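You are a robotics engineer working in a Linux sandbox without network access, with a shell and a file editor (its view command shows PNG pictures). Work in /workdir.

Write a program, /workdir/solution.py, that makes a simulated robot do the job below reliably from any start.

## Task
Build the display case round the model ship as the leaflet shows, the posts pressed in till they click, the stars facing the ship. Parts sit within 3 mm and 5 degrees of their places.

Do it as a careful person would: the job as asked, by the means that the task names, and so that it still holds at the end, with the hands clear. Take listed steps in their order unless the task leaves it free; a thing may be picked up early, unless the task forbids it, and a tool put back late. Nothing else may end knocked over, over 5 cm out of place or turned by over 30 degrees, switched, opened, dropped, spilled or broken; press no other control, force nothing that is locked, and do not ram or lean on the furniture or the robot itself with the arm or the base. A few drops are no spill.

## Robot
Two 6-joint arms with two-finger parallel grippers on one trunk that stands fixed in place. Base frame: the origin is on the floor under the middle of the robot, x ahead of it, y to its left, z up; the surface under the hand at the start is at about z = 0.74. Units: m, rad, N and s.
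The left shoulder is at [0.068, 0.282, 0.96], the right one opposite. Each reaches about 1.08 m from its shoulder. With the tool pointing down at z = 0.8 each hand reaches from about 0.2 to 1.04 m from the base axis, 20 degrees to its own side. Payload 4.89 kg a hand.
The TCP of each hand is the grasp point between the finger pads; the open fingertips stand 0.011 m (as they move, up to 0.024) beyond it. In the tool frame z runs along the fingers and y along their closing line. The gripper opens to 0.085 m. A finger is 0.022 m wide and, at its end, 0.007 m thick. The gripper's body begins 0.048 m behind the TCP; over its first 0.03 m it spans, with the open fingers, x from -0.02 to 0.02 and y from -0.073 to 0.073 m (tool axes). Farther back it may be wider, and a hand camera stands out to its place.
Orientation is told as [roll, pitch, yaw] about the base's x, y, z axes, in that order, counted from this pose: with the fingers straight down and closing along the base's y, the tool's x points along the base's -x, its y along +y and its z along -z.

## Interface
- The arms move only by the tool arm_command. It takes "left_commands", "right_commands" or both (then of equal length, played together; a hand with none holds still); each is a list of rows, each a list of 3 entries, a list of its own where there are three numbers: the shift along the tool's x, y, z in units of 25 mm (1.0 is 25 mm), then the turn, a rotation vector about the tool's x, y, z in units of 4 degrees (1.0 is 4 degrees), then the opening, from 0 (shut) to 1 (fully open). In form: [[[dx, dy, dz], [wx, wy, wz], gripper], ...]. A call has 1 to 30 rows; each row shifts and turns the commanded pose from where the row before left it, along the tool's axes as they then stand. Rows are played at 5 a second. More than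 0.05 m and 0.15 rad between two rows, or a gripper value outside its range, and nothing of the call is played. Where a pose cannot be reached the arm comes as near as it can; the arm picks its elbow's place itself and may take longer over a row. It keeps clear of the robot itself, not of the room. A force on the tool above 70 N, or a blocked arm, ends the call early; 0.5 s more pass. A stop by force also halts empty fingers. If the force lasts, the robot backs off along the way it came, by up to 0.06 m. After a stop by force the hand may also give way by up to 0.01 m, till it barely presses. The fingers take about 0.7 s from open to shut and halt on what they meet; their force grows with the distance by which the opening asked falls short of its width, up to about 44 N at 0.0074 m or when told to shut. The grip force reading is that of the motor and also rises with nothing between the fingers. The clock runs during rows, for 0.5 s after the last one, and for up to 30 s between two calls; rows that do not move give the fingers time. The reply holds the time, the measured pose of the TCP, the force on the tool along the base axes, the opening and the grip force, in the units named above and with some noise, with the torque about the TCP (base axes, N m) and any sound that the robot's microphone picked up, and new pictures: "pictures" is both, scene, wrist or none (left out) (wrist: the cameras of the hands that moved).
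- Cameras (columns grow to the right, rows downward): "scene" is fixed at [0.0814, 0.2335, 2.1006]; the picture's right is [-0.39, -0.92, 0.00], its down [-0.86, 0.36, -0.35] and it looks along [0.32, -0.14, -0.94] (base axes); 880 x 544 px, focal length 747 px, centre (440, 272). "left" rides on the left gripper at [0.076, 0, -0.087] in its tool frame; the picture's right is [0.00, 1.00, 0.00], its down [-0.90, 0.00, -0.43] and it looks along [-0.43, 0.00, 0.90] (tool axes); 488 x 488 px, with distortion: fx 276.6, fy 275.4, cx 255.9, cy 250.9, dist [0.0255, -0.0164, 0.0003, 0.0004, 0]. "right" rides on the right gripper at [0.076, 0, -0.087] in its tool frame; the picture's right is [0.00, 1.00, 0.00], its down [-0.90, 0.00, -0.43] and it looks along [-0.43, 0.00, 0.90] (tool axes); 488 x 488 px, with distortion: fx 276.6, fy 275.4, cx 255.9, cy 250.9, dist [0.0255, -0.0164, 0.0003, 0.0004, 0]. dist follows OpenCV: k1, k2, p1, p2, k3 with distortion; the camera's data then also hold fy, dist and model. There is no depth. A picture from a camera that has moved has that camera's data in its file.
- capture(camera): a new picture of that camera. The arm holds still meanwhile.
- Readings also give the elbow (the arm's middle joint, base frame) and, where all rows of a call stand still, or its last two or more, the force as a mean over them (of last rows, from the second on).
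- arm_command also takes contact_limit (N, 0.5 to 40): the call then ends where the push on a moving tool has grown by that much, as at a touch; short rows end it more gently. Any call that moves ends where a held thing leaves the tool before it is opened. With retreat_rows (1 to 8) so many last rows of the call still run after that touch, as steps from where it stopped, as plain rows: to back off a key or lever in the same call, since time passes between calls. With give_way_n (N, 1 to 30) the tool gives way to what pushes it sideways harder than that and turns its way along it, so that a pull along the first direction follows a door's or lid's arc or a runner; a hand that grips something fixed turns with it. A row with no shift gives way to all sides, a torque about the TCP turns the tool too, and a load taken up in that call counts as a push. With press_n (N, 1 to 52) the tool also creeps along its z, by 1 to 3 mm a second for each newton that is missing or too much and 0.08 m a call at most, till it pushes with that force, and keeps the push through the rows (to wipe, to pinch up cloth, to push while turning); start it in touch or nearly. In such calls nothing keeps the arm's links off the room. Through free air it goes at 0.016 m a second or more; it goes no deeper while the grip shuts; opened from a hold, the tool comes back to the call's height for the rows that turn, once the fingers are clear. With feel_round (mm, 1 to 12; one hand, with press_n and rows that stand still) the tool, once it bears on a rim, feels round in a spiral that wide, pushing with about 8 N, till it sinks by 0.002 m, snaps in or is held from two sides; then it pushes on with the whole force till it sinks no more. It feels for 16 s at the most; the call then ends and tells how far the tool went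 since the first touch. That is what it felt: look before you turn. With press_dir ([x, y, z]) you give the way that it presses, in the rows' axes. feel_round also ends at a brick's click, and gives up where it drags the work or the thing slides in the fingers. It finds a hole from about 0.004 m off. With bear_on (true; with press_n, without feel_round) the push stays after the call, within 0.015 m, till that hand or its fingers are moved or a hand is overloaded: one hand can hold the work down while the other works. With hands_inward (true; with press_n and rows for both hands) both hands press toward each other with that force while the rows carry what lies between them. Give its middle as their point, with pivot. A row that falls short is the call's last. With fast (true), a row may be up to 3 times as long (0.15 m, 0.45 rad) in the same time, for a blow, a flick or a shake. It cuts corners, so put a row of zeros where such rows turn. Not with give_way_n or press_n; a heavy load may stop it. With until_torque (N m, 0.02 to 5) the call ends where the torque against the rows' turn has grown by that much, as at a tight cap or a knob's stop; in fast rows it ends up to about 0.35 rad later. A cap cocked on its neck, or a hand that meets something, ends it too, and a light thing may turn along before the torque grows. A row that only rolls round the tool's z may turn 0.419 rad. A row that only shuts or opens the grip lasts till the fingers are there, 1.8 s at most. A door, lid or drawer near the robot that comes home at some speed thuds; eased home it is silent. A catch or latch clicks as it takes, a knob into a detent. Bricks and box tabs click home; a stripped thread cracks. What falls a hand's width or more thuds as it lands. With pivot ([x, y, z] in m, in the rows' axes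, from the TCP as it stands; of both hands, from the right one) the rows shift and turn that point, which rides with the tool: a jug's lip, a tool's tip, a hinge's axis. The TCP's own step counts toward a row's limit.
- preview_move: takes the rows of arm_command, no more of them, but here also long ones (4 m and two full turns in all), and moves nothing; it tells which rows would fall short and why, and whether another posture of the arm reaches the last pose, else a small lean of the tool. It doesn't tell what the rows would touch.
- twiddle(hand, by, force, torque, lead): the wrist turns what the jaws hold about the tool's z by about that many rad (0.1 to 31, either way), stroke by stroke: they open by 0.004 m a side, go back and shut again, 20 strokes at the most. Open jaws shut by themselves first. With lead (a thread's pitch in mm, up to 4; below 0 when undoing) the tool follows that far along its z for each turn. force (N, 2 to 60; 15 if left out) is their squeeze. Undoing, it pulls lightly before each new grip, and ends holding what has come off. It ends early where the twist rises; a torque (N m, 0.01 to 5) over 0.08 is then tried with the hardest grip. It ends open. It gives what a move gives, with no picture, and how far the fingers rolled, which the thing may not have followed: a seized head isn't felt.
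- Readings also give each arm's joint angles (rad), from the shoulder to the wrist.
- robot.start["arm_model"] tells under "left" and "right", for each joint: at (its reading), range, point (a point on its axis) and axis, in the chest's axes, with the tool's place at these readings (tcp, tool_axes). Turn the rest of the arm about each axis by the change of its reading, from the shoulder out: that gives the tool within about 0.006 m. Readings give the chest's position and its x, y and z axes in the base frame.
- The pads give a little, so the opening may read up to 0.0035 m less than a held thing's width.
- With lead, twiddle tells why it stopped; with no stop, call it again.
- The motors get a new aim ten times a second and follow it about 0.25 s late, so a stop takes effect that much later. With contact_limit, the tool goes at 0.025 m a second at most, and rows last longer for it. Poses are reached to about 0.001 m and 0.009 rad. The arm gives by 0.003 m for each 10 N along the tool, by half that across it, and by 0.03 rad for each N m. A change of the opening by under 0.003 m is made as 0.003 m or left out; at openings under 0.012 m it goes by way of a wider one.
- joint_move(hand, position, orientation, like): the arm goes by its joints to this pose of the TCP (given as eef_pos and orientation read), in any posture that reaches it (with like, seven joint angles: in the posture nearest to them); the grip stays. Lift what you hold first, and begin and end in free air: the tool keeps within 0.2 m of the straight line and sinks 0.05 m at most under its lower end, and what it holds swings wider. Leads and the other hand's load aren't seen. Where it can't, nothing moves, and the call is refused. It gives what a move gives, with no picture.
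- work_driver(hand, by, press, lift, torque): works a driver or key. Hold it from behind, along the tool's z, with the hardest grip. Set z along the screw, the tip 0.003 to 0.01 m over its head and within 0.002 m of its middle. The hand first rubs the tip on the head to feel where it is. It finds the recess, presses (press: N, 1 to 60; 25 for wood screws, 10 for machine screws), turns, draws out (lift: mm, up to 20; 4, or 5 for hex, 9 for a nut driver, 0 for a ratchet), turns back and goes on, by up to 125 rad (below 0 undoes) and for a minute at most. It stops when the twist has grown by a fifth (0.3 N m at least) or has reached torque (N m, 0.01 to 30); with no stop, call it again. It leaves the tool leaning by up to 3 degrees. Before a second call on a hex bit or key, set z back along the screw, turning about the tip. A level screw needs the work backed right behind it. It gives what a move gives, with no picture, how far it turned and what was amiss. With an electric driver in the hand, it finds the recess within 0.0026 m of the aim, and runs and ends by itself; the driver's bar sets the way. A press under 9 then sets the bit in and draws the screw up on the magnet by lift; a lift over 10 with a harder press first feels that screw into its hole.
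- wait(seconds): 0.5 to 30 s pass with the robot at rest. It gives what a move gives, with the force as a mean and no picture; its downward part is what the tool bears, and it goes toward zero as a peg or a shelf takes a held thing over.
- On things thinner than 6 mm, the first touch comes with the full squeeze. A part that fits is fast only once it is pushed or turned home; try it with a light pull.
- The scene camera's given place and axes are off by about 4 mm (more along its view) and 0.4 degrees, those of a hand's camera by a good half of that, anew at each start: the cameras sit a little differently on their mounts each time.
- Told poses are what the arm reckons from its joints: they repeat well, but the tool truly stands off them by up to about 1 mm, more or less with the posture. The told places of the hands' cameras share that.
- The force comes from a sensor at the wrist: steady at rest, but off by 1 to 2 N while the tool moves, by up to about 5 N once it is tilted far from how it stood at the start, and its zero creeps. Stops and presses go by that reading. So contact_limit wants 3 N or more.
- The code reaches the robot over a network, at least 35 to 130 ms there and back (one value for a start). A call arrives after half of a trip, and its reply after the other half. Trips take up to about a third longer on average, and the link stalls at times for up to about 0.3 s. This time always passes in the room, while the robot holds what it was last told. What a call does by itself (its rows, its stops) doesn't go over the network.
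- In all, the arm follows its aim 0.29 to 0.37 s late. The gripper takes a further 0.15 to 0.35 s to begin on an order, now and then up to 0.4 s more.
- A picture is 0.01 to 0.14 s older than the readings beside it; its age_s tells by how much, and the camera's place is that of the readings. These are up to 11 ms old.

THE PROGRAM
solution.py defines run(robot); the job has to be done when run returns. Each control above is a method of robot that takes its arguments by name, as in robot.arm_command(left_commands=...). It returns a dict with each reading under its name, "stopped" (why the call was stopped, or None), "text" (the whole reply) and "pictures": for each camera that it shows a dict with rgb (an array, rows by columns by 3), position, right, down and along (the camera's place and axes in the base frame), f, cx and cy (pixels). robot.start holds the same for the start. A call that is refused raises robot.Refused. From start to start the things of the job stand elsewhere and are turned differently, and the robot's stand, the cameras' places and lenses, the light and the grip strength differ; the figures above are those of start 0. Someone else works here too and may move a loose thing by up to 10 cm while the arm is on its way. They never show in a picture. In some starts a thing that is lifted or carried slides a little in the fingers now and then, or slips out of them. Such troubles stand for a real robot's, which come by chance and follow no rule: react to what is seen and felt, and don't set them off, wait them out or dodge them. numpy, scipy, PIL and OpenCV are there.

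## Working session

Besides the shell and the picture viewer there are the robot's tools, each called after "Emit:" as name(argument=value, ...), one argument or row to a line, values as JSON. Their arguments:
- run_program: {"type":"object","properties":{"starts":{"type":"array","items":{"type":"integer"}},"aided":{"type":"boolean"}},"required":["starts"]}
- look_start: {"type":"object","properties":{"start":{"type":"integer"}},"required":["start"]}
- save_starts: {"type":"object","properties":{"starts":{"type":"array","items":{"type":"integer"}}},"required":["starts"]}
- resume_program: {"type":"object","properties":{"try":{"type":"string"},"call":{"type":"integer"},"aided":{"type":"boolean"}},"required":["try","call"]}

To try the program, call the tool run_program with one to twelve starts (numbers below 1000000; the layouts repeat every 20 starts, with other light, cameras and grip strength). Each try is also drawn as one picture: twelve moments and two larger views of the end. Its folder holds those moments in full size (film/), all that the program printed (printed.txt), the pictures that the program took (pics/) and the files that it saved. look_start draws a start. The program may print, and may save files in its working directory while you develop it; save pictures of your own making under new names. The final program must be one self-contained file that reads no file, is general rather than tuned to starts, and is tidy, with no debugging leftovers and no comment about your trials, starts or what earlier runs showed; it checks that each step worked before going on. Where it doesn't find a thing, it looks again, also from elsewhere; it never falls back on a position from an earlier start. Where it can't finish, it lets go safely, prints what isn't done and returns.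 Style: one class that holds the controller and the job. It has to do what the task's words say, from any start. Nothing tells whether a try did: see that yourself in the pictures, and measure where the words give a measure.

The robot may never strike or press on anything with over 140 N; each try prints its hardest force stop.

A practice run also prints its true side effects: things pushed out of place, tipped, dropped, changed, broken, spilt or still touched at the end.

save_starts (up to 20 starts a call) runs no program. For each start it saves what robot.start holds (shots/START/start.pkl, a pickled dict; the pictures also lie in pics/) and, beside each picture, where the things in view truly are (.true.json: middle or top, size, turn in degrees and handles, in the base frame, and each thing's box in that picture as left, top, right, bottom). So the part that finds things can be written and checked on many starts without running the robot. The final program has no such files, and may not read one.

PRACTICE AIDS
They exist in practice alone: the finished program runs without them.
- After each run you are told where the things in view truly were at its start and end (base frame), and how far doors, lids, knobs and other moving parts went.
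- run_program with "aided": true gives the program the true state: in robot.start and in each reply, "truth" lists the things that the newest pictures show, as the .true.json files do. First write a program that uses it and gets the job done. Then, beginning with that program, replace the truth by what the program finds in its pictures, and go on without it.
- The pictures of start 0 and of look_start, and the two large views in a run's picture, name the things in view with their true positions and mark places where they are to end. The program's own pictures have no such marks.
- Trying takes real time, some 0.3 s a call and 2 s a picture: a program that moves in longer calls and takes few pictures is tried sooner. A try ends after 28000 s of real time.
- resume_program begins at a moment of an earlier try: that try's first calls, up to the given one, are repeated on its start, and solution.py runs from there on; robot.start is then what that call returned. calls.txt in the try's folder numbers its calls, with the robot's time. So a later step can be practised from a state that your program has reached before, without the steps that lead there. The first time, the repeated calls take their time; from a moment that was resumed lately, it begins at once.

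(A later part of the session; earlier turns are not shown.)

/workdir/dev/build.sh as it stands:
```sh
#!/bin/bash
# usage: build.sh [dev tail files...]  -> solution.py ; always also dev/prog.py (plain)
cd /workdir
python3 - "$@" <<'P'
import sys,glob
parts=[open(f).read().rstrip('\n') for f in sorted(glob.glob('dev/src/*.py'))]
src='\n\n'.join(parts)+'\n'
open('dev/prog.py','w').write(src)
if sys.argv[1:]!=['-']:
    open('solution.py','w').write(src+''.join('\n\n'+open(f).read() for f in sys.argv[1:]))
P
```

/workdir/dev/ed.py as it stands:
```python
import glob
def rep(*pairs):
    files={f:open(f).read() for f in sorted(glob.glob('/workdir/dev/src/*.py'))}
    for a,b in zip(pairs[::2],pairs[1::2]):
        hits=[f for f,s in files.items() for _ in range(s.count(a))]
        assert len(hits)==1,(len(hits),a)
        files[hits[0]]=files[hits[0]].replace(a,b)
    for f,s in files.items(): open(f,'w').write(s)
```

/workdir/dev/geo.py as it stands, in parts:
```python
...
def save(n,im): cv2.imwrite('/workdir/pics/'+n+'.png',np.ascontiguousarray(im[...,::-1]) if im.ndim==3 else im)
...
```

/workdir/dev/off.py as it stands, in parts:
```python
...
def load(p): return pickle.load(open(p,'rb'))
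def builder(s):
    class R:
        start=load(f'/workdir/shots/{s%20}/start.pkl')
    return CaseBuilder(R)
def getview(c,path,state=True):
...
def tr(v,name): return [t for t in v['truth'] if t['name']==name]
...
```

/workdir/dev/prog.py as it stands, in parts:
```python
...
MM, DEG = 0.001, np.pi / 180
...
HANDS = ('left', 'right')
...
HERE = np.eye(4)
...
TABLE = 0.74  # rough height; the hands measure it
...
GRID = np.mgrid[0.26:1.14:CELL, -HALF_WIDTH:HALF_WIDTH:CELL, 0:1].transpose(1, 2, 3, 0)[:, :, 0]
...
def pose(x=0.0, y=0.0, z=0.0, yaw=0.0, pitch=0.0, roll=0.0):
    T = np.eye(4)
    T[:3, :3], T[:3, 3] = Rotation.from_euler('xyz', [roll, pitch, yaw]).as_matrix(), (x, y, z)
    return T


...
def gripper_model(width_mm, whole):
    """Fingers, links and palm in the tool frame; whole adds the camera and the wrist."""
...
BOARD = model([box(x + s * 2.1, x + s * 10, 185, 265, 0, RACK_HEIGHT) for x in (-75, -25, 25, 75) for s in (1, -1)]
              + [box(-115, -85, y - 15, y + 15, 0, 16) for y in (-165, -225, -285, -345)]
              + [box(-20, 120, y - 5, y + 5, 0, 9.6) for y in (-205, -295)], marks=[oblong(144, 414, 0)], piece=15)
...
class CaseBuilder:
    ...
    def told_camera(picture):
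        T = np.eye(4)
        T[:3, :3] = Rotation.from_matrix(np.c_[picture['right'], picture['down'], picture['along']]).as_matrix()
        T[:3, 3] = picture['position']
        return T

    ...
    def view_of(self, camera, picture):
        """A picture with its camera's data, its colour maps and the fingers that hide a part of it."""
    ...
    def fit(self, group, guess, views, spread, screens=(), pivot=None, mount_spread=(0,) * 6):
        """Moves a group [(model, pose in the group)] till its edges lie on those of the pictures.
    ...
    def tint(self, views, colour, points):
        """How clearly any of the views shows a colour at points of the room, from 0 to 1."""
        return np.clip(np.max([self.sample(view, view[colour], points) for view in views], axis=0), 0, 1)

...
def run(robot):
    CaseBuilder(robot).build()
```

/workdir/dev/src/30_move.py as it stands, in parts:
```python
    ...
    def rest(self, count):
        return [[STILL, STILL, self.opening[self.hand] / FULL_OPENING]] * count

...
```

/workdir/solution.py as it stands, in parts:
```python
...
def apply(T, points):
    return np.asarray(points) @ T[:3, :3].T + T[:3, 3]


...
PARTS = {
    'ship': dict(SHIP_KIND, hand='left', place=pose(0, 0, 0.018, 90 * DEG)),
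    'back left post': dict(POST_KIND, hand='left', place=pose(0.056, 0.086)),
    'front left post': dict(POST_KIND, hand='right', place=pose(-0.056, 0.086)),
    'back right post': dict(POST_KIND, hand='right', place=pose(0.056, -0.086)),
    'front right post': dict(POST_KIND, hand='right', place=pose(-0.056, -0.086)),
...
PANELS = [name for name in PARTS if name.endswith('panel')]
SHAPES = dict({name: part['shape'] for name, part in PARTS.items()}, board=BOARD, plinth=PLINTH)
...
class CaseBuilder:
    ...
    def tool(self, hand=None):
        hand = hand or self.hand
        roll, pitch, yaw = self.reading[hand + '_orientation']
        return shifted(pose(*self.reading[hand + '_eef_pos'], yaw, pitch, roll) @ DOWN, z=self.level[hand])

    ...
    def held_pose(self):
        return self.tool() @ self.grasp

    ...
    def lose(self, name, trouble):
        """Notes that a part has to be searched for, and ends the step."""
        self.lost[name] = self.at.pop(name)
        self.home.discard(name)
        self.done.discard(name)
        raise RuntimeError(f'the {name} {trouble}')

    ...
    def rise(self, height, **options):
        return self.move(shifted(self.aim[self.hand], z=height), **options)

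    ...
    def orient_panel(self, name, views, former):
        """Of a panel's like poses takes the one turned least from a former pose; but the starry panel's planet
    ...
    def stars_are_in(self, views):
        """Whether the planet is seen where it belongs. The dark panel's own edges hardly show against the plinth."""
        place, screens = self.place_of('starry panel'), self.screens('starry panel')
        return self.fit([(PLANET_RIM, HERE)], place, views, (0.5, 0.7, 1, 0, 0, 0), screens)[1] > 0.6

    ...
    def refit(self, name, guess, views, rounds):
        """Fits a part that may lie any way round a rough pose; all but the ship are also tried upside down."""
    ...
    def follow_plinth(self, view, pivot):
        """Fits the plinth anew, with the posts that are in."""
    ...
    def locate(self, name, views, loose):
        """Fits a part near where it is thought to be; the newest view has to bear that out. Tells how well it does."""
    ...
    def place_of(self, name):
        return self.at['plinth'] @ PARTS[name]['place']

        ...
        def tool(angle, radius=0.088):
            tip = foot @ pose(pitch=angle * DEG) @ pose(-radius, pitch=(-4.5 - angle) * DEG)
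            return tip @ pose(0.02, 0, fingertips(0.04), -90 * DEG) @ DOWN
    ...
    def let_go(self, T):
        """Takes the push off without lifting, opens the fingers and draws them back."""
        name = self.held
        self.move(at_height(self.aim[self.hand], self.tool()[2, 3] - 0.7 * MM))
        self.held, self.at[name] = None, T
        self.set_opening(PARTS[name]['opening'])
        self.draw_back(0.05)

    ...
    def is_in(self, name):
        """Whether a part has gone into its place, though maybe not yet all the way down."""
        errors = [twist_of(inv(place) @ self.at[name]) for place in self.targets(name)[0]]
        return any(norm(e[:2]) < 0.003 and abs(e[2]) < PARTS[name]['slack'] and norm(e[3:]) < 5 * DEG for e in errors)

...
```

Emit:
resume_program(
  try="063_start262",
  call=211,
)

```text
start 262: the program ran to its end; ended at 441 s after 5 calls; force stops 0; side effects: none; picture: runs/065_start262/film.png
truly, at the start (base frame, m): model ship middle [0.513, 0.022, 0.755], turned 159.0 degrees; short clear panel middle [0.653, 0.225, 0.794], turned -90.0 degrees; short clear panel middle [0.703, 0.225, 0.794], turned -90.0 degrees; long clear panel middle [0.753, 0.225, 0.794], turned -90.0 degrees; starry panel middle [0.803, 0.225, 0.794], turned -90.0 degrees; clear cover middle [0.778, -0.25, 0.772], turned -90.0 degrees; corner post middle [0.628, -0.165, 0.808], turned -90.0 degrees; corner post middle [0.628, -0.225, 0.808], turned -90.0 degrees; corner post middle [0.628, -0.285, 0.808], turned -90.0 degrees; corner post middle [0.628, -0.345, 0.808], turned -90.0 degrees; black plinth middle [0.723, 0.0, 0.774], turned -90.0 degrees; project board middle [0.728, 0.0, 0.756], turned -90.0 degrees
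truly, at the end (base frame, m): model ship middle [0.724, -0.006, 0.806], turned -90.0 degrees; short clear panel middle [0.653, 0.225, 0.794], turned -90.0 degrees; short clear panel middle [0.703, 0.225, 0.794], turned -90.0 degrees; long clear panel middle [0.753, 0.225, 0.794], turned -90.0 degrees; starry panel middle [0.78, 0.002, 0.818], turned -90.0 degrees; clear cover middle [0.778, -0.25, 0.772], turned -90.0 degrees; corner post middle [0.78, 0.088, 0.817], turned -90.0 degrees; corner post middle [0.668, 0.088, 0.817], turned -90.0 degrees; corner post middle [0.78, -0.084, 0.817], turned -90.0 degrees; corner post middle [0.668, -0.084, 0.817], turned -90.0 degrees; black plinth middle [0.724, 0.002, 0.774], turned -90.0 degrees; project board middle [0.728, 0.0, 0.756], turned -90.0 degrees; leaflet middle [0.983, 0.0, 0.873], turned -90.0 degrees
429.9 [0.8, -0.2, -9.5] 0.0032 [0.7815, 0.0001, 0.9803]
hanging [0.6, 0.2, -9.4] [-0.02, -0.43, 0.0] [0.7815, 0.0001, 0.9803]
hanging [0.3, 0.1, -9.6] [-0.01, -0.48, 0.01] [0.7815, 0.0001, 0.9803]
stopped in row 17 (left hand): the force on the tool changed by as much as was asked; the commanded pose now lies on the row's line, as far along as the tool got [1.4, 0.1, 0.2] [0.7814, 0.0001, 0.9084]
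open [0.6, 0.1, 1.0] [0.01, 0.09, -0.02] [0.7814, 0.0001, 0.9089]
open [0.3, -0.4, 0.8] [0.07, 0.05, -0.01] [0.7815, 0.0002, 0.909]
```

```bash
cd /workdir/dev; ./build.sh
```

```text
(no output)
```

```bash
cd /workdir/dev; python3 - <<'E'
from ed import rep
rep('''        self.home.discard(name)
        self.rise(0.02, stride=0.008)
''','''        self.home.discard(name)
        self.lift()

    def lift(self):
        """Lifts the held part, step by step while it is in its place; it is put back if the plinth comes along."""
        name, wires = self.held, SHAPES[self.held]['wires']
        while True:
            self.rise(0.02, stride=0.008)
            offset = (apply(self.held_pose(), wires) - apply(self.place_of(name), wires)).mean((0, 1))
            near = norm(offset[:2]) < 0.02
            if near and self.reading[self.hand + '_wrist_force'][2] < -HEAVY:
                self.rise(-0.02, stride=0.003)
                self.let_go(self.held_pose())
                self.lose(name, 'stuck in the plinth and was put back')
            if not near or offset[2] > PARTS[name]['depth']:
                return
''',
'''            self.rise(0.015, stride=0.005)
            raise RuntimeError(f'the {name} did not go in')
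''','''            self.lift()
            raise RuntimeError(f'the {name} did not go in')
''',
'''CELL = 0.003
''','''HEAVY = 5.5  # N; more than any part weighs, less than the plinth
CELL = 0.003
''',
'''    def inspect(self, name):
''','''    def check(self, name, view):
        """Makes sure that a view shows a part in its place."""
        spread = (0.7, 0.4, 1, 0.1, 0.5, 0.3) if name in PANELS else np.multiply(PARTS[name]['loose'], 0.5)
        support = self.locate(name, [view], spread)
        if name == 'ship' and self.refit(name, self.at[name], [view], 4)[1] > support + 0.1:
            self.lose(name, 'has tipped on its stand')
        if name in PANELS:
            self.orient_panel(name, [view], self.at[name])
        if not self.is_in(name):
            self.lose(name, 'is not in its place')

    def inspect(self, name):
''',
'''            spread = (0.7, 0.4, 1, 0.1, 0.5, 0.3) if checked in PANELS else np.multiply(PARTS[checked]['loose'], 0.5)
            support = self.locate(checked, [view], spread)
            if checked == 'ship' and self.refit(checked, self.at[checked], [view], 4)[1] > support + 0.1:
                self.lose(checked, 'has tipped on its stand')
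            if checked in PANELS:
                self.orient_panel(checked, [view], self.at[checked])
            if not self.is_in(checked):
                self.lose(checked, 'is not in its place')
''','''            if checked != 'starry panel' or not self.stars_are_in([view]):
                self.check(checked, view)
''')
E
./build.sh; awk 'length>120{print FILENAME": "FNR": "length}' ../solution.py; cat > t23.py <<'E'
from off import *
for p,q0 in pickle.load(open('starry_views.pkl','rb')):
    s=int(p.split('_start')[1].split('/')[0]); c=builder(s); v=getview(c,p); d=load(p); c.home=d['home']; c.follow_plinth(v,c.at['plinth'])
    if not c.stars_are_in([v]): print(p,q0,tr(v,'starry panel'), c.tool()[:3,3])
for n in PARTS:
    w=SHAPES[n]['wires']; print(n,[np.round(1000*(apply(t,w)-w).mean((0,1)),1).tolist() for t in PARTS[n]['turns']][-1])
E
python3 t23.py
```

```text
/workdir/runs/047_start9/v044.pkl 0.9 [{'name': 'starry panel', 'centre': [0.831, -0.001, 0.818], 'size': [0.164, 0.003, 0.09], 'yaw': 90.0, 'tilt': 0, 'foot_top_z': [0.773, 0.863], 'seen': 43}] [ 0.7751     -0.0012      0.93489798]
ship [0.0, 0.0, 0.0]
back left post [-0.0, 0.0, 0.0]
front left post [-0.0, 0.0, 0.0]
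back right post [-0.0, 0.0, 0.0]
front right post [-0.0, 0.0, 0.0]
starry panel [0.0, 0.0, 0.0]
right panel [0.0, 0.0, 0.0]
left panel [0.0, 0.0, 0.0]
front panel [0.0, 0.0, 0.0]
cover [-0.0, 0.0, 0.0]
```

Emit:
run_program(
  starts=[269,270,271,272,273,274,275,276,277,278,279,282],
  aided=false,
)

```text
start 269: the program ran to its end; ended at 541 s after 280 calls; force stops 0; side effects: none; picture: runs/066_start269/film.png
truly, at the start (base frame, m): model ship middle [0.698, 0.379, 0.764], turned -13.0 degrees; short clear panel middle [0.703, 0.225, 0.794], turned -90.0 degrees; short clear panel middle [0.753, 0.225, 0.794], turned -90.0 degrees; long clear panel middle [0.803, 0.225, 0.794], turned -90.0 degrees; starry panel middle [0.853, 0.225, 0.794], turned -90.0 degrees; clear cover middle [0.828, -0.25, 0.772], turned -90.0 degrees; corner post middle [0.678, -0.165, 0.808], turned -90.0 degrees; corner post middle [0.678, -0.225, 0.808], turned -90.0 degrees; corner post middle [0.678, -0.285, 0.808], turned -90.0 degrees; corner post middle [0.678, -0.345, 0.808], turned -90.0 degrees; black plinth middle [0.773, 0.0, 0.774], turned -90.0 degrees; project board middle [0.778, 0.0, 0.756], turned -90.0 degrees
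truly, at the end (base frame, m): model ship middle [0.774, -0.007, 0.806], turned -90.0 degrees; short clear panel middle [0.774, 0.087, 0.818], turned 0.0 degrees; short clear panel middle [0.773, -0.085, 0.818], turned -1.0 degrees; long clear panel middle [0.717, 0.001, 0.818], turned -90.0 degrees; starry panel middle [0.829, 0.0, 0.818], turned -91.0 degrees; clear cover middle [0.773, 0.001, 0.877], turned -91.0 degrees; corner post middle [0.83, 0.086, 0.817], turned -91.0 degrees; corner post middle [0.718, 0.087, 0.817], turned -91.0 degrees; corner post middle [0.829, -0.086, 0.817], turned -91.0 degrees; corner post middle [0.717, -0.085, 0.817], turned -90.0 degrees
110 s: the ship did not go in
204 s: the front left post did not go in
The display case is built.

start 270: the program ran to its end; ended at 570 s after 294 calls; force stops 0; side effects: none; picture: runs/066_start270/film.png
truly, at the start (base frame, m): model ship middle [0.71, 0.365, 0.764], turned 161.0 degrees; short clear panel middle [0.703, 0.225, 0.794], turned -90.0 degrees; short clear panel middle [0.753, 0.225, 0.794], turned -90.0 degrees; long clear panel middle [0.803, 0.225, 0.794], turned -90.0 degrees; starry panel middle [0.853, 0.225, 0.794], turned -90.0 degrees; clear cover middle [0.828, -0.25, 0.772], turned -90.0 degrees; corner post middle [0.678, -0.165, 0.808], turned -90.0 degrees; corner post middle [0.678, -0.225, 0.808], turned -90.0 degrees; corner post middle [0.678, -0.285, 0.808], turned -90.0 degrees; corner post middle [0.678, -0.345, 0.808], turned -90.0 degrees; black plinth middle [0.773, 0.0, 0.774], turned -90.0 degrees; project board middle [0.778, 0.0, 0.756], turned -90.0 degrees
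truly, at the end (base frame, m): model ship middle [0.774, -0.008, 0.806], turned -90.0 degrees; short clear panel middle [0.774, -0.086, 0.818], turned 0.0 degrees; short clear panel middle [0.773, 0.085, 0.818], turned 0.0 degrees; long clear panel middle [0.717, 0.0, 0.818], turned -90.0 degrees; starry panel middle [0.83, -0.001, 0.818], turned -90.0 degrees; clear cover middle [0.773, 0.0, 0.877], turned -90.0 degrees; corner post middle [0.829, 0.086, 0.817], turned -90.0 degrees; corner post middle [0.717, 0.086, 0.817], turned -90.0 degrees; corner post middle [0.829, -0.086, 0.817], turned -90.0 degrees; corner post middle [0.717, -0.086, 0.817], turned -90.0 degrees
The display case is built.

start 271: the program ran to its end; ended at 747 s after 360 calls; force stops 0; side effects: none; picture: runs/066_start271/film.png
truly, at the start (base frame, m): model ship middle [0.767, 0.493, 0.755], turned -67.0 degrees; short clear panel middle [0.703, 0.225, 0.794], turned -90.0 degrees; short clear panel middle [0.753, 0.225, 0.794], turned -90.0 degrees; long clear panel middle [0.803, 0.225, 0.794], turned -90.0 degrees; starry panel middle [0.853, 0.225, 0.794], turned -90.0 degrees; clear cover middle [0.828, -0.25, 0.772], turned -90.0 degrees; corner post middle [0.678, -0.165, 0.808], turned -90.0 degrees; corner post middle [0.678, -0.225, 0.808], turned -90.0 degrees; corner post middle [0.678, -0.285, 0.808], turned -90.0 degrees; corner post middle [0.678, -0.345, 0.808], turned -90.0 degrees; black plinth middle [0.773, 0.0, 0.774], turned -90.0 degrees; project board middle [0.778, 0.0, 0.756], turned -90.0 degrees
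truly, at the end (base frame, m): model ship middle [0.773, -0.007, 0.806], turned -91.0 degrees; short clear panel middle [0.772, -0.085, 0.818], turned -1.0 degrees; short clear panel middle [0.774, 0.087, 0.818], turned -1.0 degrees; long clear panel middle [0.717, 0.002, 0.818], turned -91.0 degrees; starry panel middle [0.829, 0.0, 0.818], turned -91.0 degrees; clear cover middle [0.773, 0.001, 0.877], turned -91.0 degrees; corner post middle [0.83, 0.086, 0.817], turned -91.0 degrees; corner post middle [0.718, 0.088, 0.817], turned -90.0 degrees; corner post middle [0.828, -0.086, 0.817], turned -91.0 degrees; corner post middle [0.716, -0.084, 0.817], turned -91.0 degrees
127 s: the ship slipped out of the fingers
297 s: the front left post did not go in
445 s: the starry panel slipped out of the fingers
The display case is built.

start 272: the program ran to its end; ended at 690 s after 313 calls; force stops 0; side effects: none; picture: runs/066_start272/film.png
truly, at the start (base frame, m): model ship middle [0.97, 0.467, 0.755], turned -4.0 degrees; short clear panel middle [0.703, 0.225, 0.794], turned -90.0 degrees; short clear panel middle [0.753, 0.225, 0.794], turned -90.0 degrees; long clear panel middle [0.803, 0.225, 0.794], turned -90.0 degrees; starry panel middle [0.853, 0.225, 0.794], turned -90.0 degrees; clear cover middle [0.828, -0.25, 0.772], turned -90.0 degrees; corner post middle [0.678, -0.165, 0.808], turned -90.0 degrees; corner post middle [0.678, -0.225, 0.808], turned -90.0 degrees; corner post middle [0.678, -0.285, 0.808], turned -90.0 degrees; corner post middle [0.678, -0.345, 0.808], turned -90.0 degrees; black plinth middle [0.773, 0.0, 0.774], turned -90.0 degrees
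truly, at the end (base frame, m): model ship middle [0.775, -0.008, 0.806], turned -90.0 degrees; short clear panel middle [0.776, 0.086, 0.818], turned 0.0 degrees; short clear panel middle [0.775, -0.085, 0.818], turned 0.0 degrees; long clear panel middle [0.719, 0.0, 0.818], turned -90.0 degrees; starry panel middle [0.831, 0.0, 0.818], turned -90.0 degrees; clear cover middle [0.775, 0.0, 0.877], turned -90.0 degrees; corner post middle [0.831, 0.086, 0.817], turned -90.0 degrees; corner post middle [0.719, 0.086, 0.817], turned -90.0 degrees; corner post middle [0.831, -0.086, 0.817], turned -90.0 degrees; corner post middle [0.719, -0.086, 0.817], turned -90.0 degrees
113 s: the ship was not between the fingers
219 s: the ship did not go in
The display case is built.

start 273: the program ran to its end; ended at 626 s after 313 calls; force stops 0; side effects: none; picture: runs/066_start273/film.png
truly, at the start (base frame, m): model ship middle [0.681, 0.351, 0.764], turned -119.0 degrees; short clear panel middle [0.703, 0.225, 0.794], turned -90.0 degrees; short clear panel middle [0.753, 0.225, 0.794], turned -90.0 degrees; long clear panel middle [0.803, 0.225, 0.794], turned -90.0 degrees; starry panel middle [0.853, 0.225, 0.794], turned -90.0 degrees; clear cover middle [0.828, -0.25, 0.772], turned -90.0 degrees; corner post middle [0.678, -0.165, 0.808], turned -90.0 degrees; corner post middle [0.678, -0.225, 0.808], turned -90.0 degrees; corner post middle [0.678, -0.285, 0.808], turned -90.0 degrees; corner post middle [0.678, -0.345, 0.808], turned -90.0 degrees; black plinth middle [0.773, 0.0, 0.774], turned -90.0 degrees
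truly, at the end (base frame, m): model ship middle [0.774, -0.007, 0.806], turned -90.0 degrees; short clear panel middle [0.773, -0.085, 0.818], turned 0.0 degrees; short clear panel middle [0.773, 0.087, 0.818], turned -1.0 degrees; long clear panel middle [0.718, 0.002, 0.818], turned -90.0 degrees; starry panel middle [0.829, 0.002, 0.818], turned -90.0 degrees; clear cover middle [0.774, 0.002, 0.877], turned -90.0 degrees; corner post middle [0.83, 0.087, 0.817], turned -90.0 degrees; corner post middle [0.718, 0.088, 0.817], turned -90.0 degrees; corner post middle [0.829, -0.085, 0.817], turned -90.0 degrees; corner post middle [0.717, -0.084, 0.817], turned -90.0 degrees
88 s: the ship is not where it was
The display case is built.

start 274: the program ran to its end; ended at 550 s after 273 calls; force stops 0; side effects: none; picture: runs/066_start274/film.png
truly, at the start (base frame, m): model ship middle [0.444, 0.24, 0.761], turned 119.0 degrees; short clear panel middle [0.553, 0.225, 0.794], turned -90.0 degrees; short clear panel middle [0.603, 0.225, 0.794], turned -90.0 degrees; long clear panel middle [0.653, 0.225, 0.794], turned -90.0 degrees; starry panel middle [0.703, 0.225, 0.794], turned -90.0 degrees; clear cover middle [0.678, -0.25, 0.772], turned -90.0 degrees; corner post middle [0.528, -0.165, 0.808], turned -90.0 degrees; corner post middle [0.528, -0.225, 0.808], turned -90.0 degrees; corner post middle [0.528, -0.285, 0.808], turned -90.0 degrees; corner post middle [0.528, -0.345, 0.808], turned -90.0 degrees; black plinth middle [0.623, 0.0, 0.774], turned -90.0 degrees; project board middle [0.628, 0.0, 0.756], turned -90.0 degrees; leaflet middle [0.883, 0.0, 0.873], turned -90.0 degrees
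truly, at the end (base frame, m): model ship middle [0.624, -0.008, 0.806], turned -90.0 degrees; short clear panel middle [0.624, 0.086, 0.818], turned 0.0 degrees; short clear panel middle [0.625, -0.086, 0.818], turned 0.0 degrees; long clear panel middle [0.569, -0.001, 0.818], turned -90.0 degrees; starry panel middle [0.68, 0.0, 0.818], turned -90.0 degrees; clear cover middle [0.625, 0.0, 0.877], turned -90.0 degrees; corner post middle [0.68, 0.086, 0.817], turned -90.0 degrees; corner post middle [0.568, 0.086, 0.817], turned -90.0 degrees; corner post middle [0.681, -0.086, 0.817], turned -90.0 degrees; corner post middle [0.569, -0.086, 0.817], turned -90.0 degrees
The display case is built.

start 275: the program ran to its end; ended at 632 s after 301 calls; force stops 0; side effects: none; picture: runs/066_start275/film.png
truly, at the start (base frame, m): model ship middle [0.666, 0.428, 0.763], turned -77.0 degrees; short clear panel middle [0.603, 0.225, 0.794], turned -90.0 degrees; short clear panel middle [0.653, 0.225, 0.794], turned -90.0 degrees; long clear panel middle [0.703, 0.225, 0.794], turned -90.0 degrees; starry panel middle [0.753, 0.225, 0.794], turned -90.0 degrees; clear cover middle [0.728, -0.25, 0.772], turned -90.0 degrees; corner post middle [0.578, -0.165, 0.808], turned -90.0 degrees; corner post middle [0.578, -0.225, 0.808], turned -90.0 degrees; corner post middle [0.578, -0.285, 0.808], turned -90.0 degrees; corner post middle [0.578, -0.345, 0.808], turned -90.0 degrees; black plinth middle [0.673, 0.0, 0.774], turned -90.0 degrees; project board middle [0.678, 0.0, 0.756], turned -90.0 degrees
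truly, at the end (base frame, m): model ship middle [0.674, -0.008, 0.806], turned -91.0 degrees; short clear panel middle [0.673, -0.086, 0.818], turned -1.0 degrees; short clear panel middle [0.676, 0.086, 0.818], turned -1.0 degrees; long clear panel middle [0.618, 0.0, 0.818], turned -91.0 degrees; starry panel middle [0.73, -0.001, 0.818], turned -91.0 degrees; clear cover middle [0.674, 0.0, 0.877], turned -91.0 degrees; corner post middle [0.731, 0.085, 0.817], turned -90.0 degrees; corner post middle [0.619, 0.087, 0.817], turned -91.0 degrees; corner post middle [0.729, -0.087, 0.817], turned -91.0 degrees; corner post middle [0.617, -0.085, 0.817], turned -91.0 degrees
114 s: the ship is not where it was
The display case is built.

start 276: the program ran to its end; ended at 529 s after 264 calls; force stops 0; side effects: none; picture: runs/066_start276/film.png
truly, at the start (base frame, m): model ship middle [0.745, 0.395, 0.764], turned -171.0 degrees; short clear panel middle [0.603, 0.225, 0.794], turned -90.0 degrees; short clear panel middle [0.653, 0.225, 0.794], turned -90.0 degrees; long clear panel middle [0.703, 0.225, 0.794], turned -90.0 degrees; starry panel middle [0.753, 0.225, 0.794], turned -90.0 degrees; clear cover middle [0.728, -0.25, 0.772], turned -90.0 degrees; corner post middle [0.578, -0.165, 0.808], turned -90.0 degrees; corner post middle [0.578, -0.225, 0.808], turned -90.0 degrees; corner post middle [0.578, -0.285, 0.808], turned -90.0 degrees; corner post middle [0.578, -0.345, 0.808], turned -90.0 degrees; black plinth middle [0.673, 0.0, 0.774], turned -90.0 degrees; project board middle [0.678, 0.0, 0.756], turned -90.0 degrees
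truly, at the end (base frame, m): model ship middle [0.674, -0.008, 0.806], turned -90.0 degrees; short clear panel middle [0.674, -0.086, 0.818], turned 0.0 degrees; short clear panel middle [0.674, 0.086, 0.818], turned 0.0 degrees; long clear panel middle [0.618, 0.0, 0.818], turned -90.0 degrees; starry panel middle [0.73, -0.001, 0.818], turned -90.0 degrees; clear cover middle [0.674, 0.0, 0.877], turned -90.0 degrees; corner post middle [0.73, 0.086, 0.817], turned -90.0 degrees; corner post middle [0.618, 0.086, 0.817], turned -90.0 degrees; corner post middle [0.729, -0.086, 0.817], turned -90.0 degrees; corner post middle [0.617, -0.086, 0.817], turned -90.0 degrees
152 s: the back left post did not go in
The display case is built.

start 277: the program ran to its end; ended at 883 s after 402 calls; force stops 0; side effects: none; picture: runs/066_start277/film.png
truly, at the start (base frame, m): model ship middle [0.595, 0.454, 0.76], turned -175.0 degrees; short clear panel middle [0.553, 0.225, 0.794], turned -90.0 degrees; short clear panel middle [0.603, 0.225, 0.794], turned -90.0 degrees; long clear panel middle [0.653, 0.225, 0.794], turned -90.0 degrees; starry panel middle [0.703, 0.225, 0.794], turned -90.0 degrees; clear cover middle [0.678, -0.25, 0.772], turned -90.0 degrees; corner post middle [0.528, -0.165, 0.808], turned -90.0 degrees; corner post middle [0.528, -0.225, 0.808], turned -90.0 degrees; corner post middle [0.528, -0.285, 0.808], turned -90.0 degrees; corner post middle [0.528, -0.345, 0.808], turned -90.0 degrees; black plinth middle [0.623, 0.0, 0.774], turned -90.0 degrees; project board middle [0.628, 0.0, 0.756], turned -90.0 degrees; leaflet middle [0.883, 0.0, 0.873], turned -90.0 degrees
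truly, at the end (base frame, m): model ship middle [0.621, -0.01, 0.806], turned -88.0 degrees; short clear panel middle [0.617, 0.083, 0.818], turned 2.0 degrees; short clear panel middle [0.624, -0.088, 0.818], turned 2.0 degrees; long clear panel middle [0.565, -0.004, 0.818], turned -88.0 degrees; starry panel middle [0.677, -0.001, 0.818], turned -88.0 degrees; clear cover middle [0.621, -0.002, 0.877], turned -88.0 degrees; corner post middle [0.674, 0.086, 0.817], turned -88.0 degrees; corner post middle [0.562, 0.082, 0.817], turned -88.0 degrees; corner post middle [0.68, -0.086, 0.817], turned -87.0 degrees; corner post middle [0.568, -0.09, 0.817], turned -88.0 degrees
324 s: the ship did not go in
464 s: the back right post slipped out of the fingers
551 s: the back right post did not go in
The display case is built.

start 278: the program ran to its end; ended at 597 s after 295 calls; force stops 0; side effects: none; picture: runs/066_start278/film.png
truly, at the start (base frame, m): model ship middle [0.736, 0.381, 0.764], turned -20.0 degrees; short clear panel middle [0.703, 0.225, 0.794], turned -90.0 degrees; short clear panel middle [0.753, 0.225, 0.794], turned -90.0 degrees; long clear panel middle [0.803, 0.225, 0.794], turned -90.0 degrees; starry panel middle [0.853, 0.225, 0.794], turned -90.0 degrees; clear cover middle [0.828, -0.25, 0.772], turned -90.0 degrees; corner post middle [0.678, -0.165, 0.808], turned -90.0 degrees; corner post middle [0.678, -0.225, 0.808], turned -90.0 degrees; corner post middle [0.678, -0.285, 0.808], turned -90.0 degrees; corner post middle [0.678, -0.345, 0.808], turned -90.0 degrees; black plinth middle [0.773, 0.0, 0.774], turned -90.0 degrees; project board middle [0.778, 0.0, 0.756], turned -90.0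 degrees
truly, at the end (base frame, m): model ship middle [0.774, -0.009, 0.806], turned -89.0 degrees; short clear panel middle [0.774, 0.085, 0.818], turned 0.0 degrees; short clear panel middle [0.775, -0.087, 0.818], turned 0.0 degrees; long clear panel middle [0.718, -0.001, 0.818], turned -90.0 degrees; starry panel middle [0.83, -0.001, 0.818], turned -90.0 degrees; clear cover middle [0.774, -0.001, 0.877], turned -89.0 degrees; corner post middle [0.83, 0.086, 0.817], turned -89.0 degrees; corner post middle [0.718, 0.085, 0.817], turned -90.0 degrees; corner post middle [0.831, -0.086, 0.817], turned -89.0 degrees; corner post middle [0.719, -0.087, 0.817], turned -90.0 degrees
400 s: the left panel slipped out of the fingers
The display case is built.

start 279: the program ran to its end; ended at 790 s after 379 calls; force stops 0; side effects: none; picture: runs/066_start279/film.png
truly, at the start (base frame, m): model ship middle [0.694, 0.433, 0.763], turned -48.0 degrees; short clear panel middle [0.553, 0.225, 0.794], turned -90.0 degrees; short clear panel middle [0.603, 0.225, 0.794], turned -90.0 degrees; long clear panel middle [0.653, 0.225, 0.794], turned -90.0 degrees; starry panel middle [0.703, 0.225, 0.794], turned -90.0 degrees; clear cover middle [0.678, -0.25, 0.772], turned -90.0 degrees; corner post middle [0.528, -0.165, 0.808], turned -90.0 degrees; corner post middle [0.528, -0.225, 0.808], turned -90.0 degrees; corner post middle [0.528, -0.285, 0.808], turned -90.0 degrees; corner post middle [0.528, -0.345, 0.808], turned -90.0 degrees; black plinth middle [0.623, 0.0, 0.774], turned -90.0 degrees; project board middle [0.628, 0.0, 0.756], turned -90.0 degrees
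truly, at the end (base frame, m): model ship middle [0.624, -0.01, 0.806], turned -90.0 degrees; short clear panel middle [0.625, -0.088, 0.818], turned 0.0 degrees; short clear panel middle [0.625, 0.084, 0.818], turned 0.0 degrees; long clear panel middle [0.568, -0.002, 0.818], turned -90.0 degrees; starry panel middle [0.68, -0.002, 0.818], turned -90.0 degrees; clear cover middle [0.625, -0.002, 0.877], turned -90.0 degrees; corner post middle [0.68, 0.084, 0.817], turned -90.0 degrees; corner post middle [0.568, 0.084, 0.817], turned -90.0 degrees; corner post middle [0.68, -0.088, 0.817], turned -90.0 degrees; corner post middle [0.568, -0.088, 0.817], turned -90.0 degrees
114 s: the ship did not go in
203 s: the front left post slipped out of the fingers
294 s: the front left post did not go in
424 s: the front right post did not go in
681 s: the cover slipped out of the fingers
The display case is built.

start 282: the program ran to its end; ended at 586 s after 295 calls; force stops 0; side effects: none; picture: runs/066_start282/film.png
truly, at the start (base frame, m): model ship middle [0.513, 0.022, 0.755], turned 159.0 degrees; short clear panel middle [0.653, 0.225, 0.794], turned -90.0 degrees; short clear panel middle [0.703, 0.225, 0.794], turned -90.0 degrees; long clear panel middle [0.753, 0.225, 0.794], turned -90.0 degrees; starry panel middle [0.803, 0.225, 0.794], turned -90.0 degrees; clear cover middle [0.778, -0.25, 0.772], turned -90.0 degrees; corner post middle [0.628, -0.165, 0.808], turned -90.0 degrees; corner post middle [0.628, -0.225, 0.808], turned -90.0 degrees; corner post middle [0.628, -0.285, 0.808], turned -90.0 degrees; corner post middle [0.628, -0.345, 0.808], turned -90.0 degrees; black plinth middle [0.723, 0.0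, 0.774], turned -90.0 degrees; project board middle [0.728, 0.0, 0.756], turned -90.0 degrees
truly, at the end (base frame, m): model ship middle [0.724, -0.008, 0.806], turned -90.0 degrees; short clear panel middle [0.724, -0.086, 0.818], turned 0.0 degrees; short clear panel middle [0.725, 0.087, 0.818], turned 0.0 degrees; long clear panel middle [0.668, 0.0, 0.818], turned -90.0 degrees; starry panel middle [0.78, -0.001, 0.818], turned -90.0 degrees; clear cover middle [0.724, 0.0, 0.877], turned -91.0 degrees; corner post middle [0.781, 0.086, 0.817], turned -90.0 degrees; corner post middle [0.669, 0.086, 0.817], turned -90.0 degrees; corner post middle [0.78, -0.086, 0.817], turned -90.0 degrees; corner post middle [0.668, -0.086, 0.817], turned -90.0 degrees
The display case is built.
```

```bash
cd /workdir; cmp solution.py runs/066_start282/solution.py && cp solution.py dev/solution_v8_tested.py && echo same; python3 - <<'E'
from PIL import Image, ImageDraw
import glob,os
W=Image.new('RGB',(4*400,3*400))
for i,d in enumerate(sorted(glob.glob('runs/066_start*'))):
    p=sorted(glob.glob(d+'/pics/*_right.png'))[-1]
    im=Image.open(p).convert('RGB').rotate(180).crop((60,90,420,450)).resize((400,400)); ImageDraw.Draw(im).text((5,5),d[-3:],fill='yellow'); W.paste(im,(400*(i%4),400*(i//4)))
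W.save('/tmp/ends.png')
E
sed -n 30,125p runs/066_start277/calls.txt | awk '{printf "%s:%s%s ", $1,$2,($4=="arm_command"?"":"("$4")")}'; echo; ls runs/066_start277/pics/*.png | head -60 | xargs -n1 basename | tr '\n' ' '
```

```text
same
30:64.6 31:68.9 32:71.9 33:73.1 34:75.1 35:76.3 36:78.5 37:79.7 38:81.9 39:83.1 40:86.7 41:87.9 42:93.6 43:94.8 44:99.1 45:102.3 46:103.5 47:105.5 48:106.7 49:108.9 50:110.1 51:112.3 52:113.5 53:117.2 54:118.3 55:124.0 56:125.2 57:129.5 58:132.7 59:133.9 60:135.9 61:137.1 62:139.3 63:140.5 64:142.7 65:143.9 66:147.5 67:148.7 68:154.3 69:155.5 70:159.8 71:163.8 72:165.0 73:167.1 74:168.2 75:170.5 76:171.7 77:175.3 78:176.5 79:182.1 80:183.3 81:187.5 82:191.6 83:192.7 84:194.8 85:196.0 86:198.2 87:199.3 88:201.6 89:202.8 90:206.4 91:207.6 92:213.2 93:214.4 94:218.5 95:219.7 96:221.7 97:224.6 98:226.0 99:227.2 100:230.4 101:231.6 102:236.8 103:238.0 104:241.2 105:242.3 106:246.9 107:251.3 108:252.5 109:254.4 110:257.2 111:258.6 112:259.8 113:263.0 114:264.1 115:269.4 116:270.5 117:273.8 118:274.9 119:277.9 120:279.1 121:283.5 122:284.7 123:287.5 124:292.3 125:293.5 
000_left.png 000_right.png 000_scene.png 004_scene.png 005_left.png 006_right.png 008_right.png 011_right.png 014_right.png 016_right.png 019_right.png 022_right.png 026_left.png 029_left.png 031_left.png 034_left.png 036_left.png 040_left.png 044_right.png 047_right.png 049_right.png 052_right.png 054_right.png 058_right.png 062_left.png 065_left.png 067_left.png 070_left.png 072_left.png 075_left.png 080_right.png 082_right.png 084_right.png 087_right.png 089_right.png 092_right.png 096_left.png 098_left.png 101_left.png 103_left.png 106_left.png 109_right.png 112_right.png 114_right.png 116_right.png 119_right.png 121_right.png 124_right.png 128_right.png 131_right.png 133_right.png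 135_right.png 139_left.png 143_left.png 146_left.png 148_left.png 150_left.png 153_left.png 155_left.png 158_left.png 
```

View /tmp/ends.png

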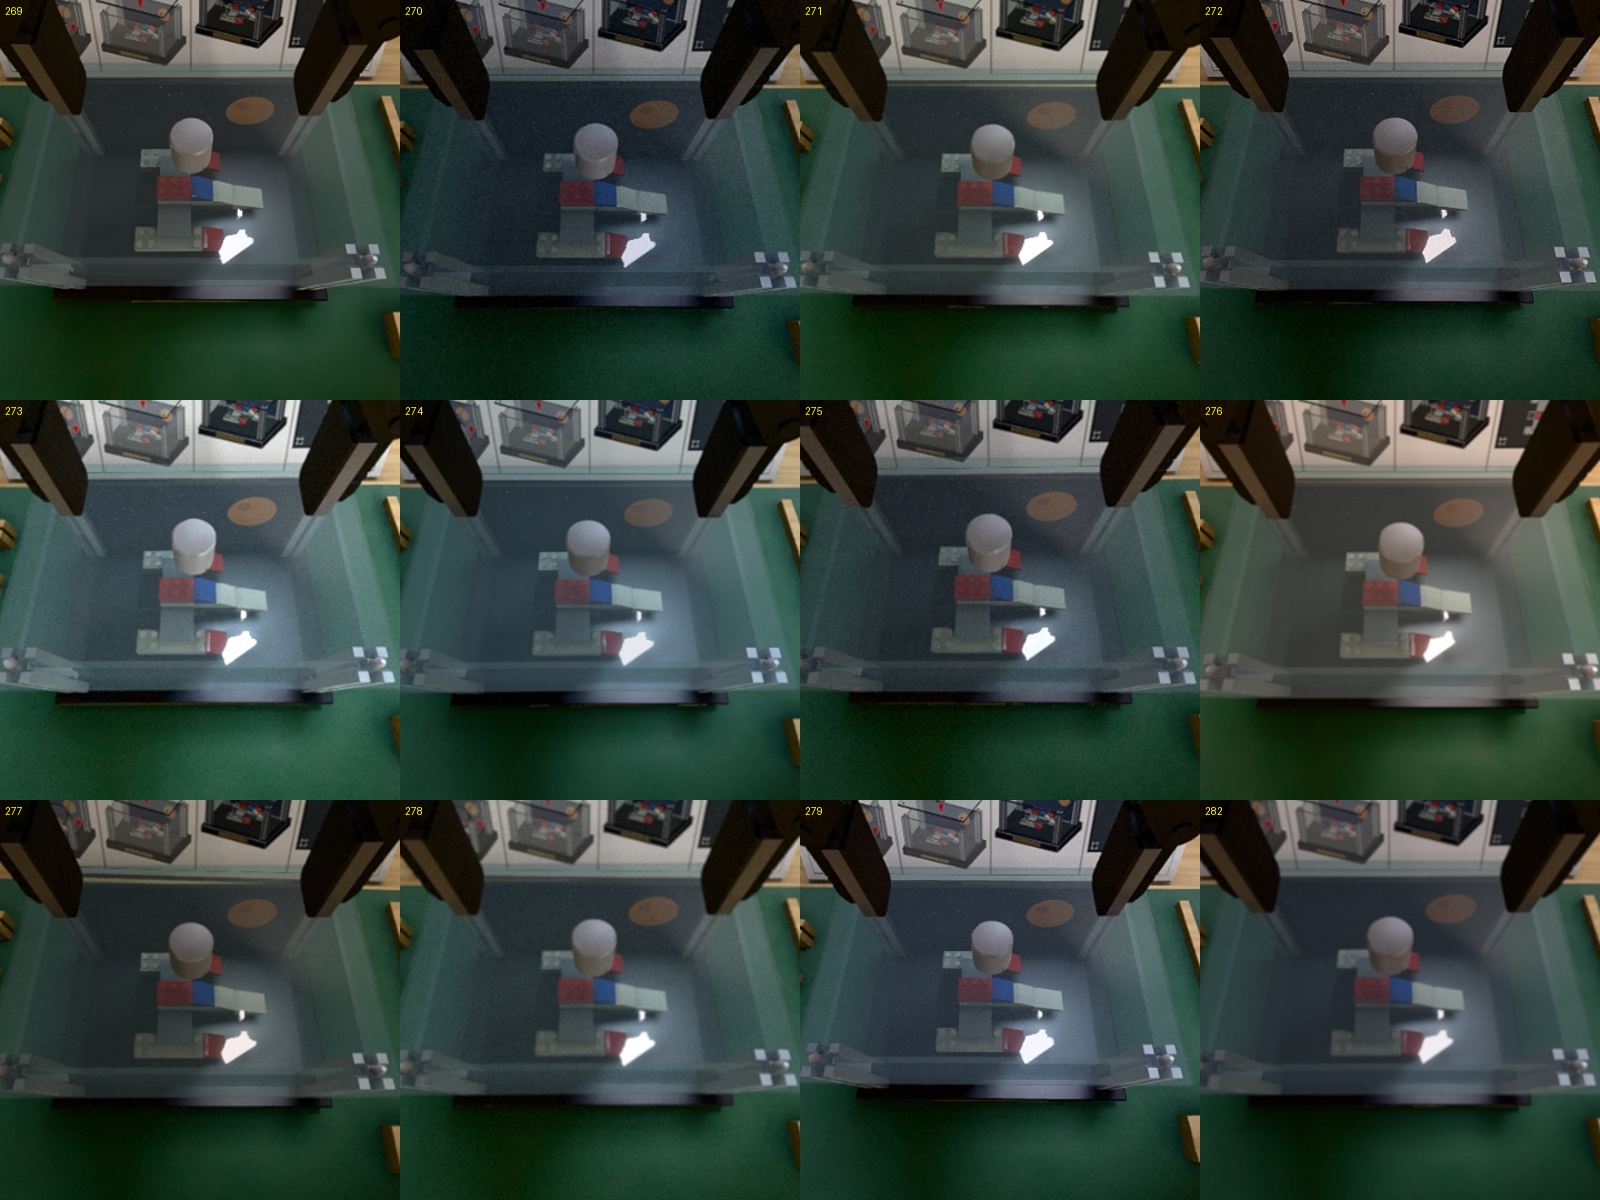

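View /workdir/runs/066_start277/film.png

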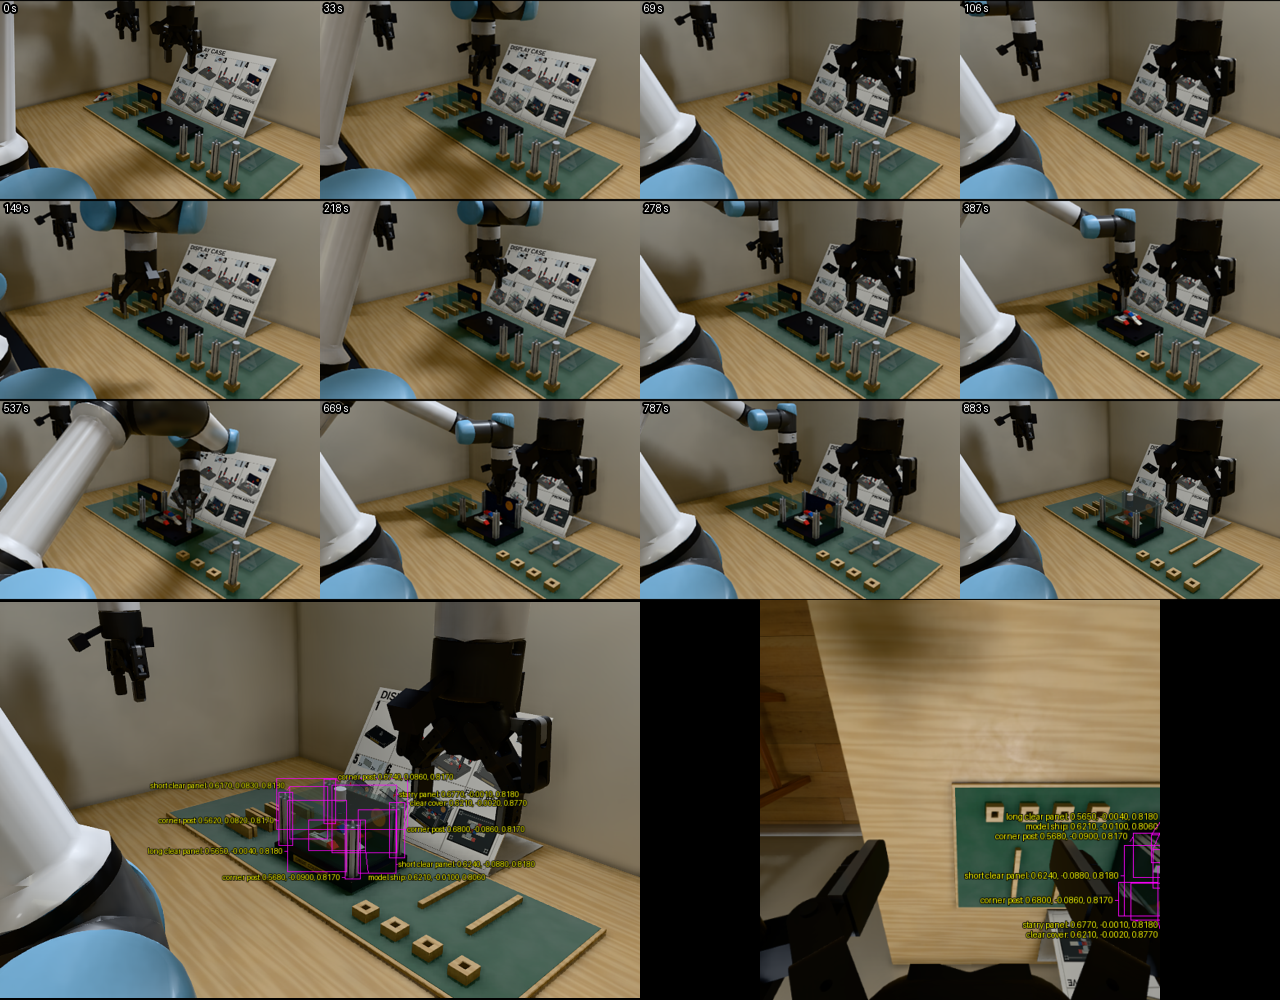

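```bash
cd /workdir/dev; cat > t24.py <<'E'
from off import *
import json,os
from PIL import Image
def views_of(run,upto):
    s=int(run.split('_start')[1]); c=builder(s); d=f'/workdir/runs/{run}/pics/'; V=[]
    for p in sorted(glob.glob(d+'*.png')):
        n,cam=os.path.basename(p)[:-4].split('_')
        if int(n)>upto or int(n)==0: continue
        j=json.load(open(p[:-4]+'.json')); j['rgb']=np.array(Image.open(p).convert('RGB'))
        if cam=='scene': c.mount['scene']=c.told_camera(j)
        v=c.view_of(cam,j)
        if cam in HANDS:
            v['carrier']=c.told_camera(j)@inv(c.mount[cam]); v['screens']=[(gripper_model(85,False),v['carrier'])]
        v['n']=n; V.append(v)
    return c,V
def probe(c,views):
    grid = GRID + [0, 0, TABLE + 0.009]
    mat = cv2.morphologyEx(np.uint8(c.tint(views, 'green', grid) > 0.5), cv2.MORPH_OPEN, np.ones((7, 7))) > 0
    centre, size, turn = cv2.minAreaRect(np.float32(grid[mat][:, :2]))
    guess = pose(*centre, TABLE + 0.009, ((turn + 90 * (size[0] > size[1]) + 90) % 180 - 90) * DEG)
    b,s=c.fit([(BOARD, HERE)], guess, [v for v in views if v['camera'] in HANDS], (7, 7, 3, 0, 0, 1))
    return np.round(centre,3),np.round(np.sort(size),3),round(s,2),mat
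if __name__=='__main__':
    c,V=views_of('066_start277',135); print([v['n'] for v in V]); ims=[]
    views=V[:3]; rest=V[3:]
    while True:
        r=probe(c,views); print(len(views),views[-1]['n'],r[:3]); ims.append(r[3])
        if not rest: break
        views=views[-18:]+rest[:6]; rest=rest[6:]
    cv2.imwrite('/tmp/m3.png',np.vstack([np.hstack([np.pad(255*np.uint8(m),2,constant_values=128) for m in ims[k:k+4]]) for k in (0,4)]))
E
python3 t24.py
```

```text
['004', '005', '006', '008', '011', '014', '016', '019', '022', '026', '029', '031', '034', '036', '040', '044', '047', '049', '052', '054', '058', '062', '065', '067', '070', '072', '075', '080', '082', '084', '087', '089', '092', '096', '098', '101', '103', '106', '109', '112', '114', '116', '119', '121', '124', '128', '131', '133', '135']
3 006 (array([ 0.641, -0.003]), array([0.312, 0.828]), np.float64(0.74))
9 022 (array([ 0.639, -0.003]), array([0.313, 0.829]), np.float64(0.64))
15 040 (array([ 0.64 , -0.003]), array([0.315, 0.828]), np.float64(0.53))
21 058 (array([ 0.64 , -0.003]), array([0.315, 0.828]), np.float64(0.58))
24 075 (array([ 0.643, -0.003]), array([0.321, 0.828]), np.float64(0.53))
24 092 (array([ 0.643, -0.003]), array([0.321, 0.828]), np.float64(0.56))
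24 109 (array([ 0.643, -0.002]), array([0.321, 0.831]), np.float64(0.54))
24 124 (array([ 0.643, -0.002]), array([0.321, 0.831]), np.float64(0.51))
22 135 (array([ 0.627, -0.002]), array([0.291, 0.831]), np.float64(0.59))
```

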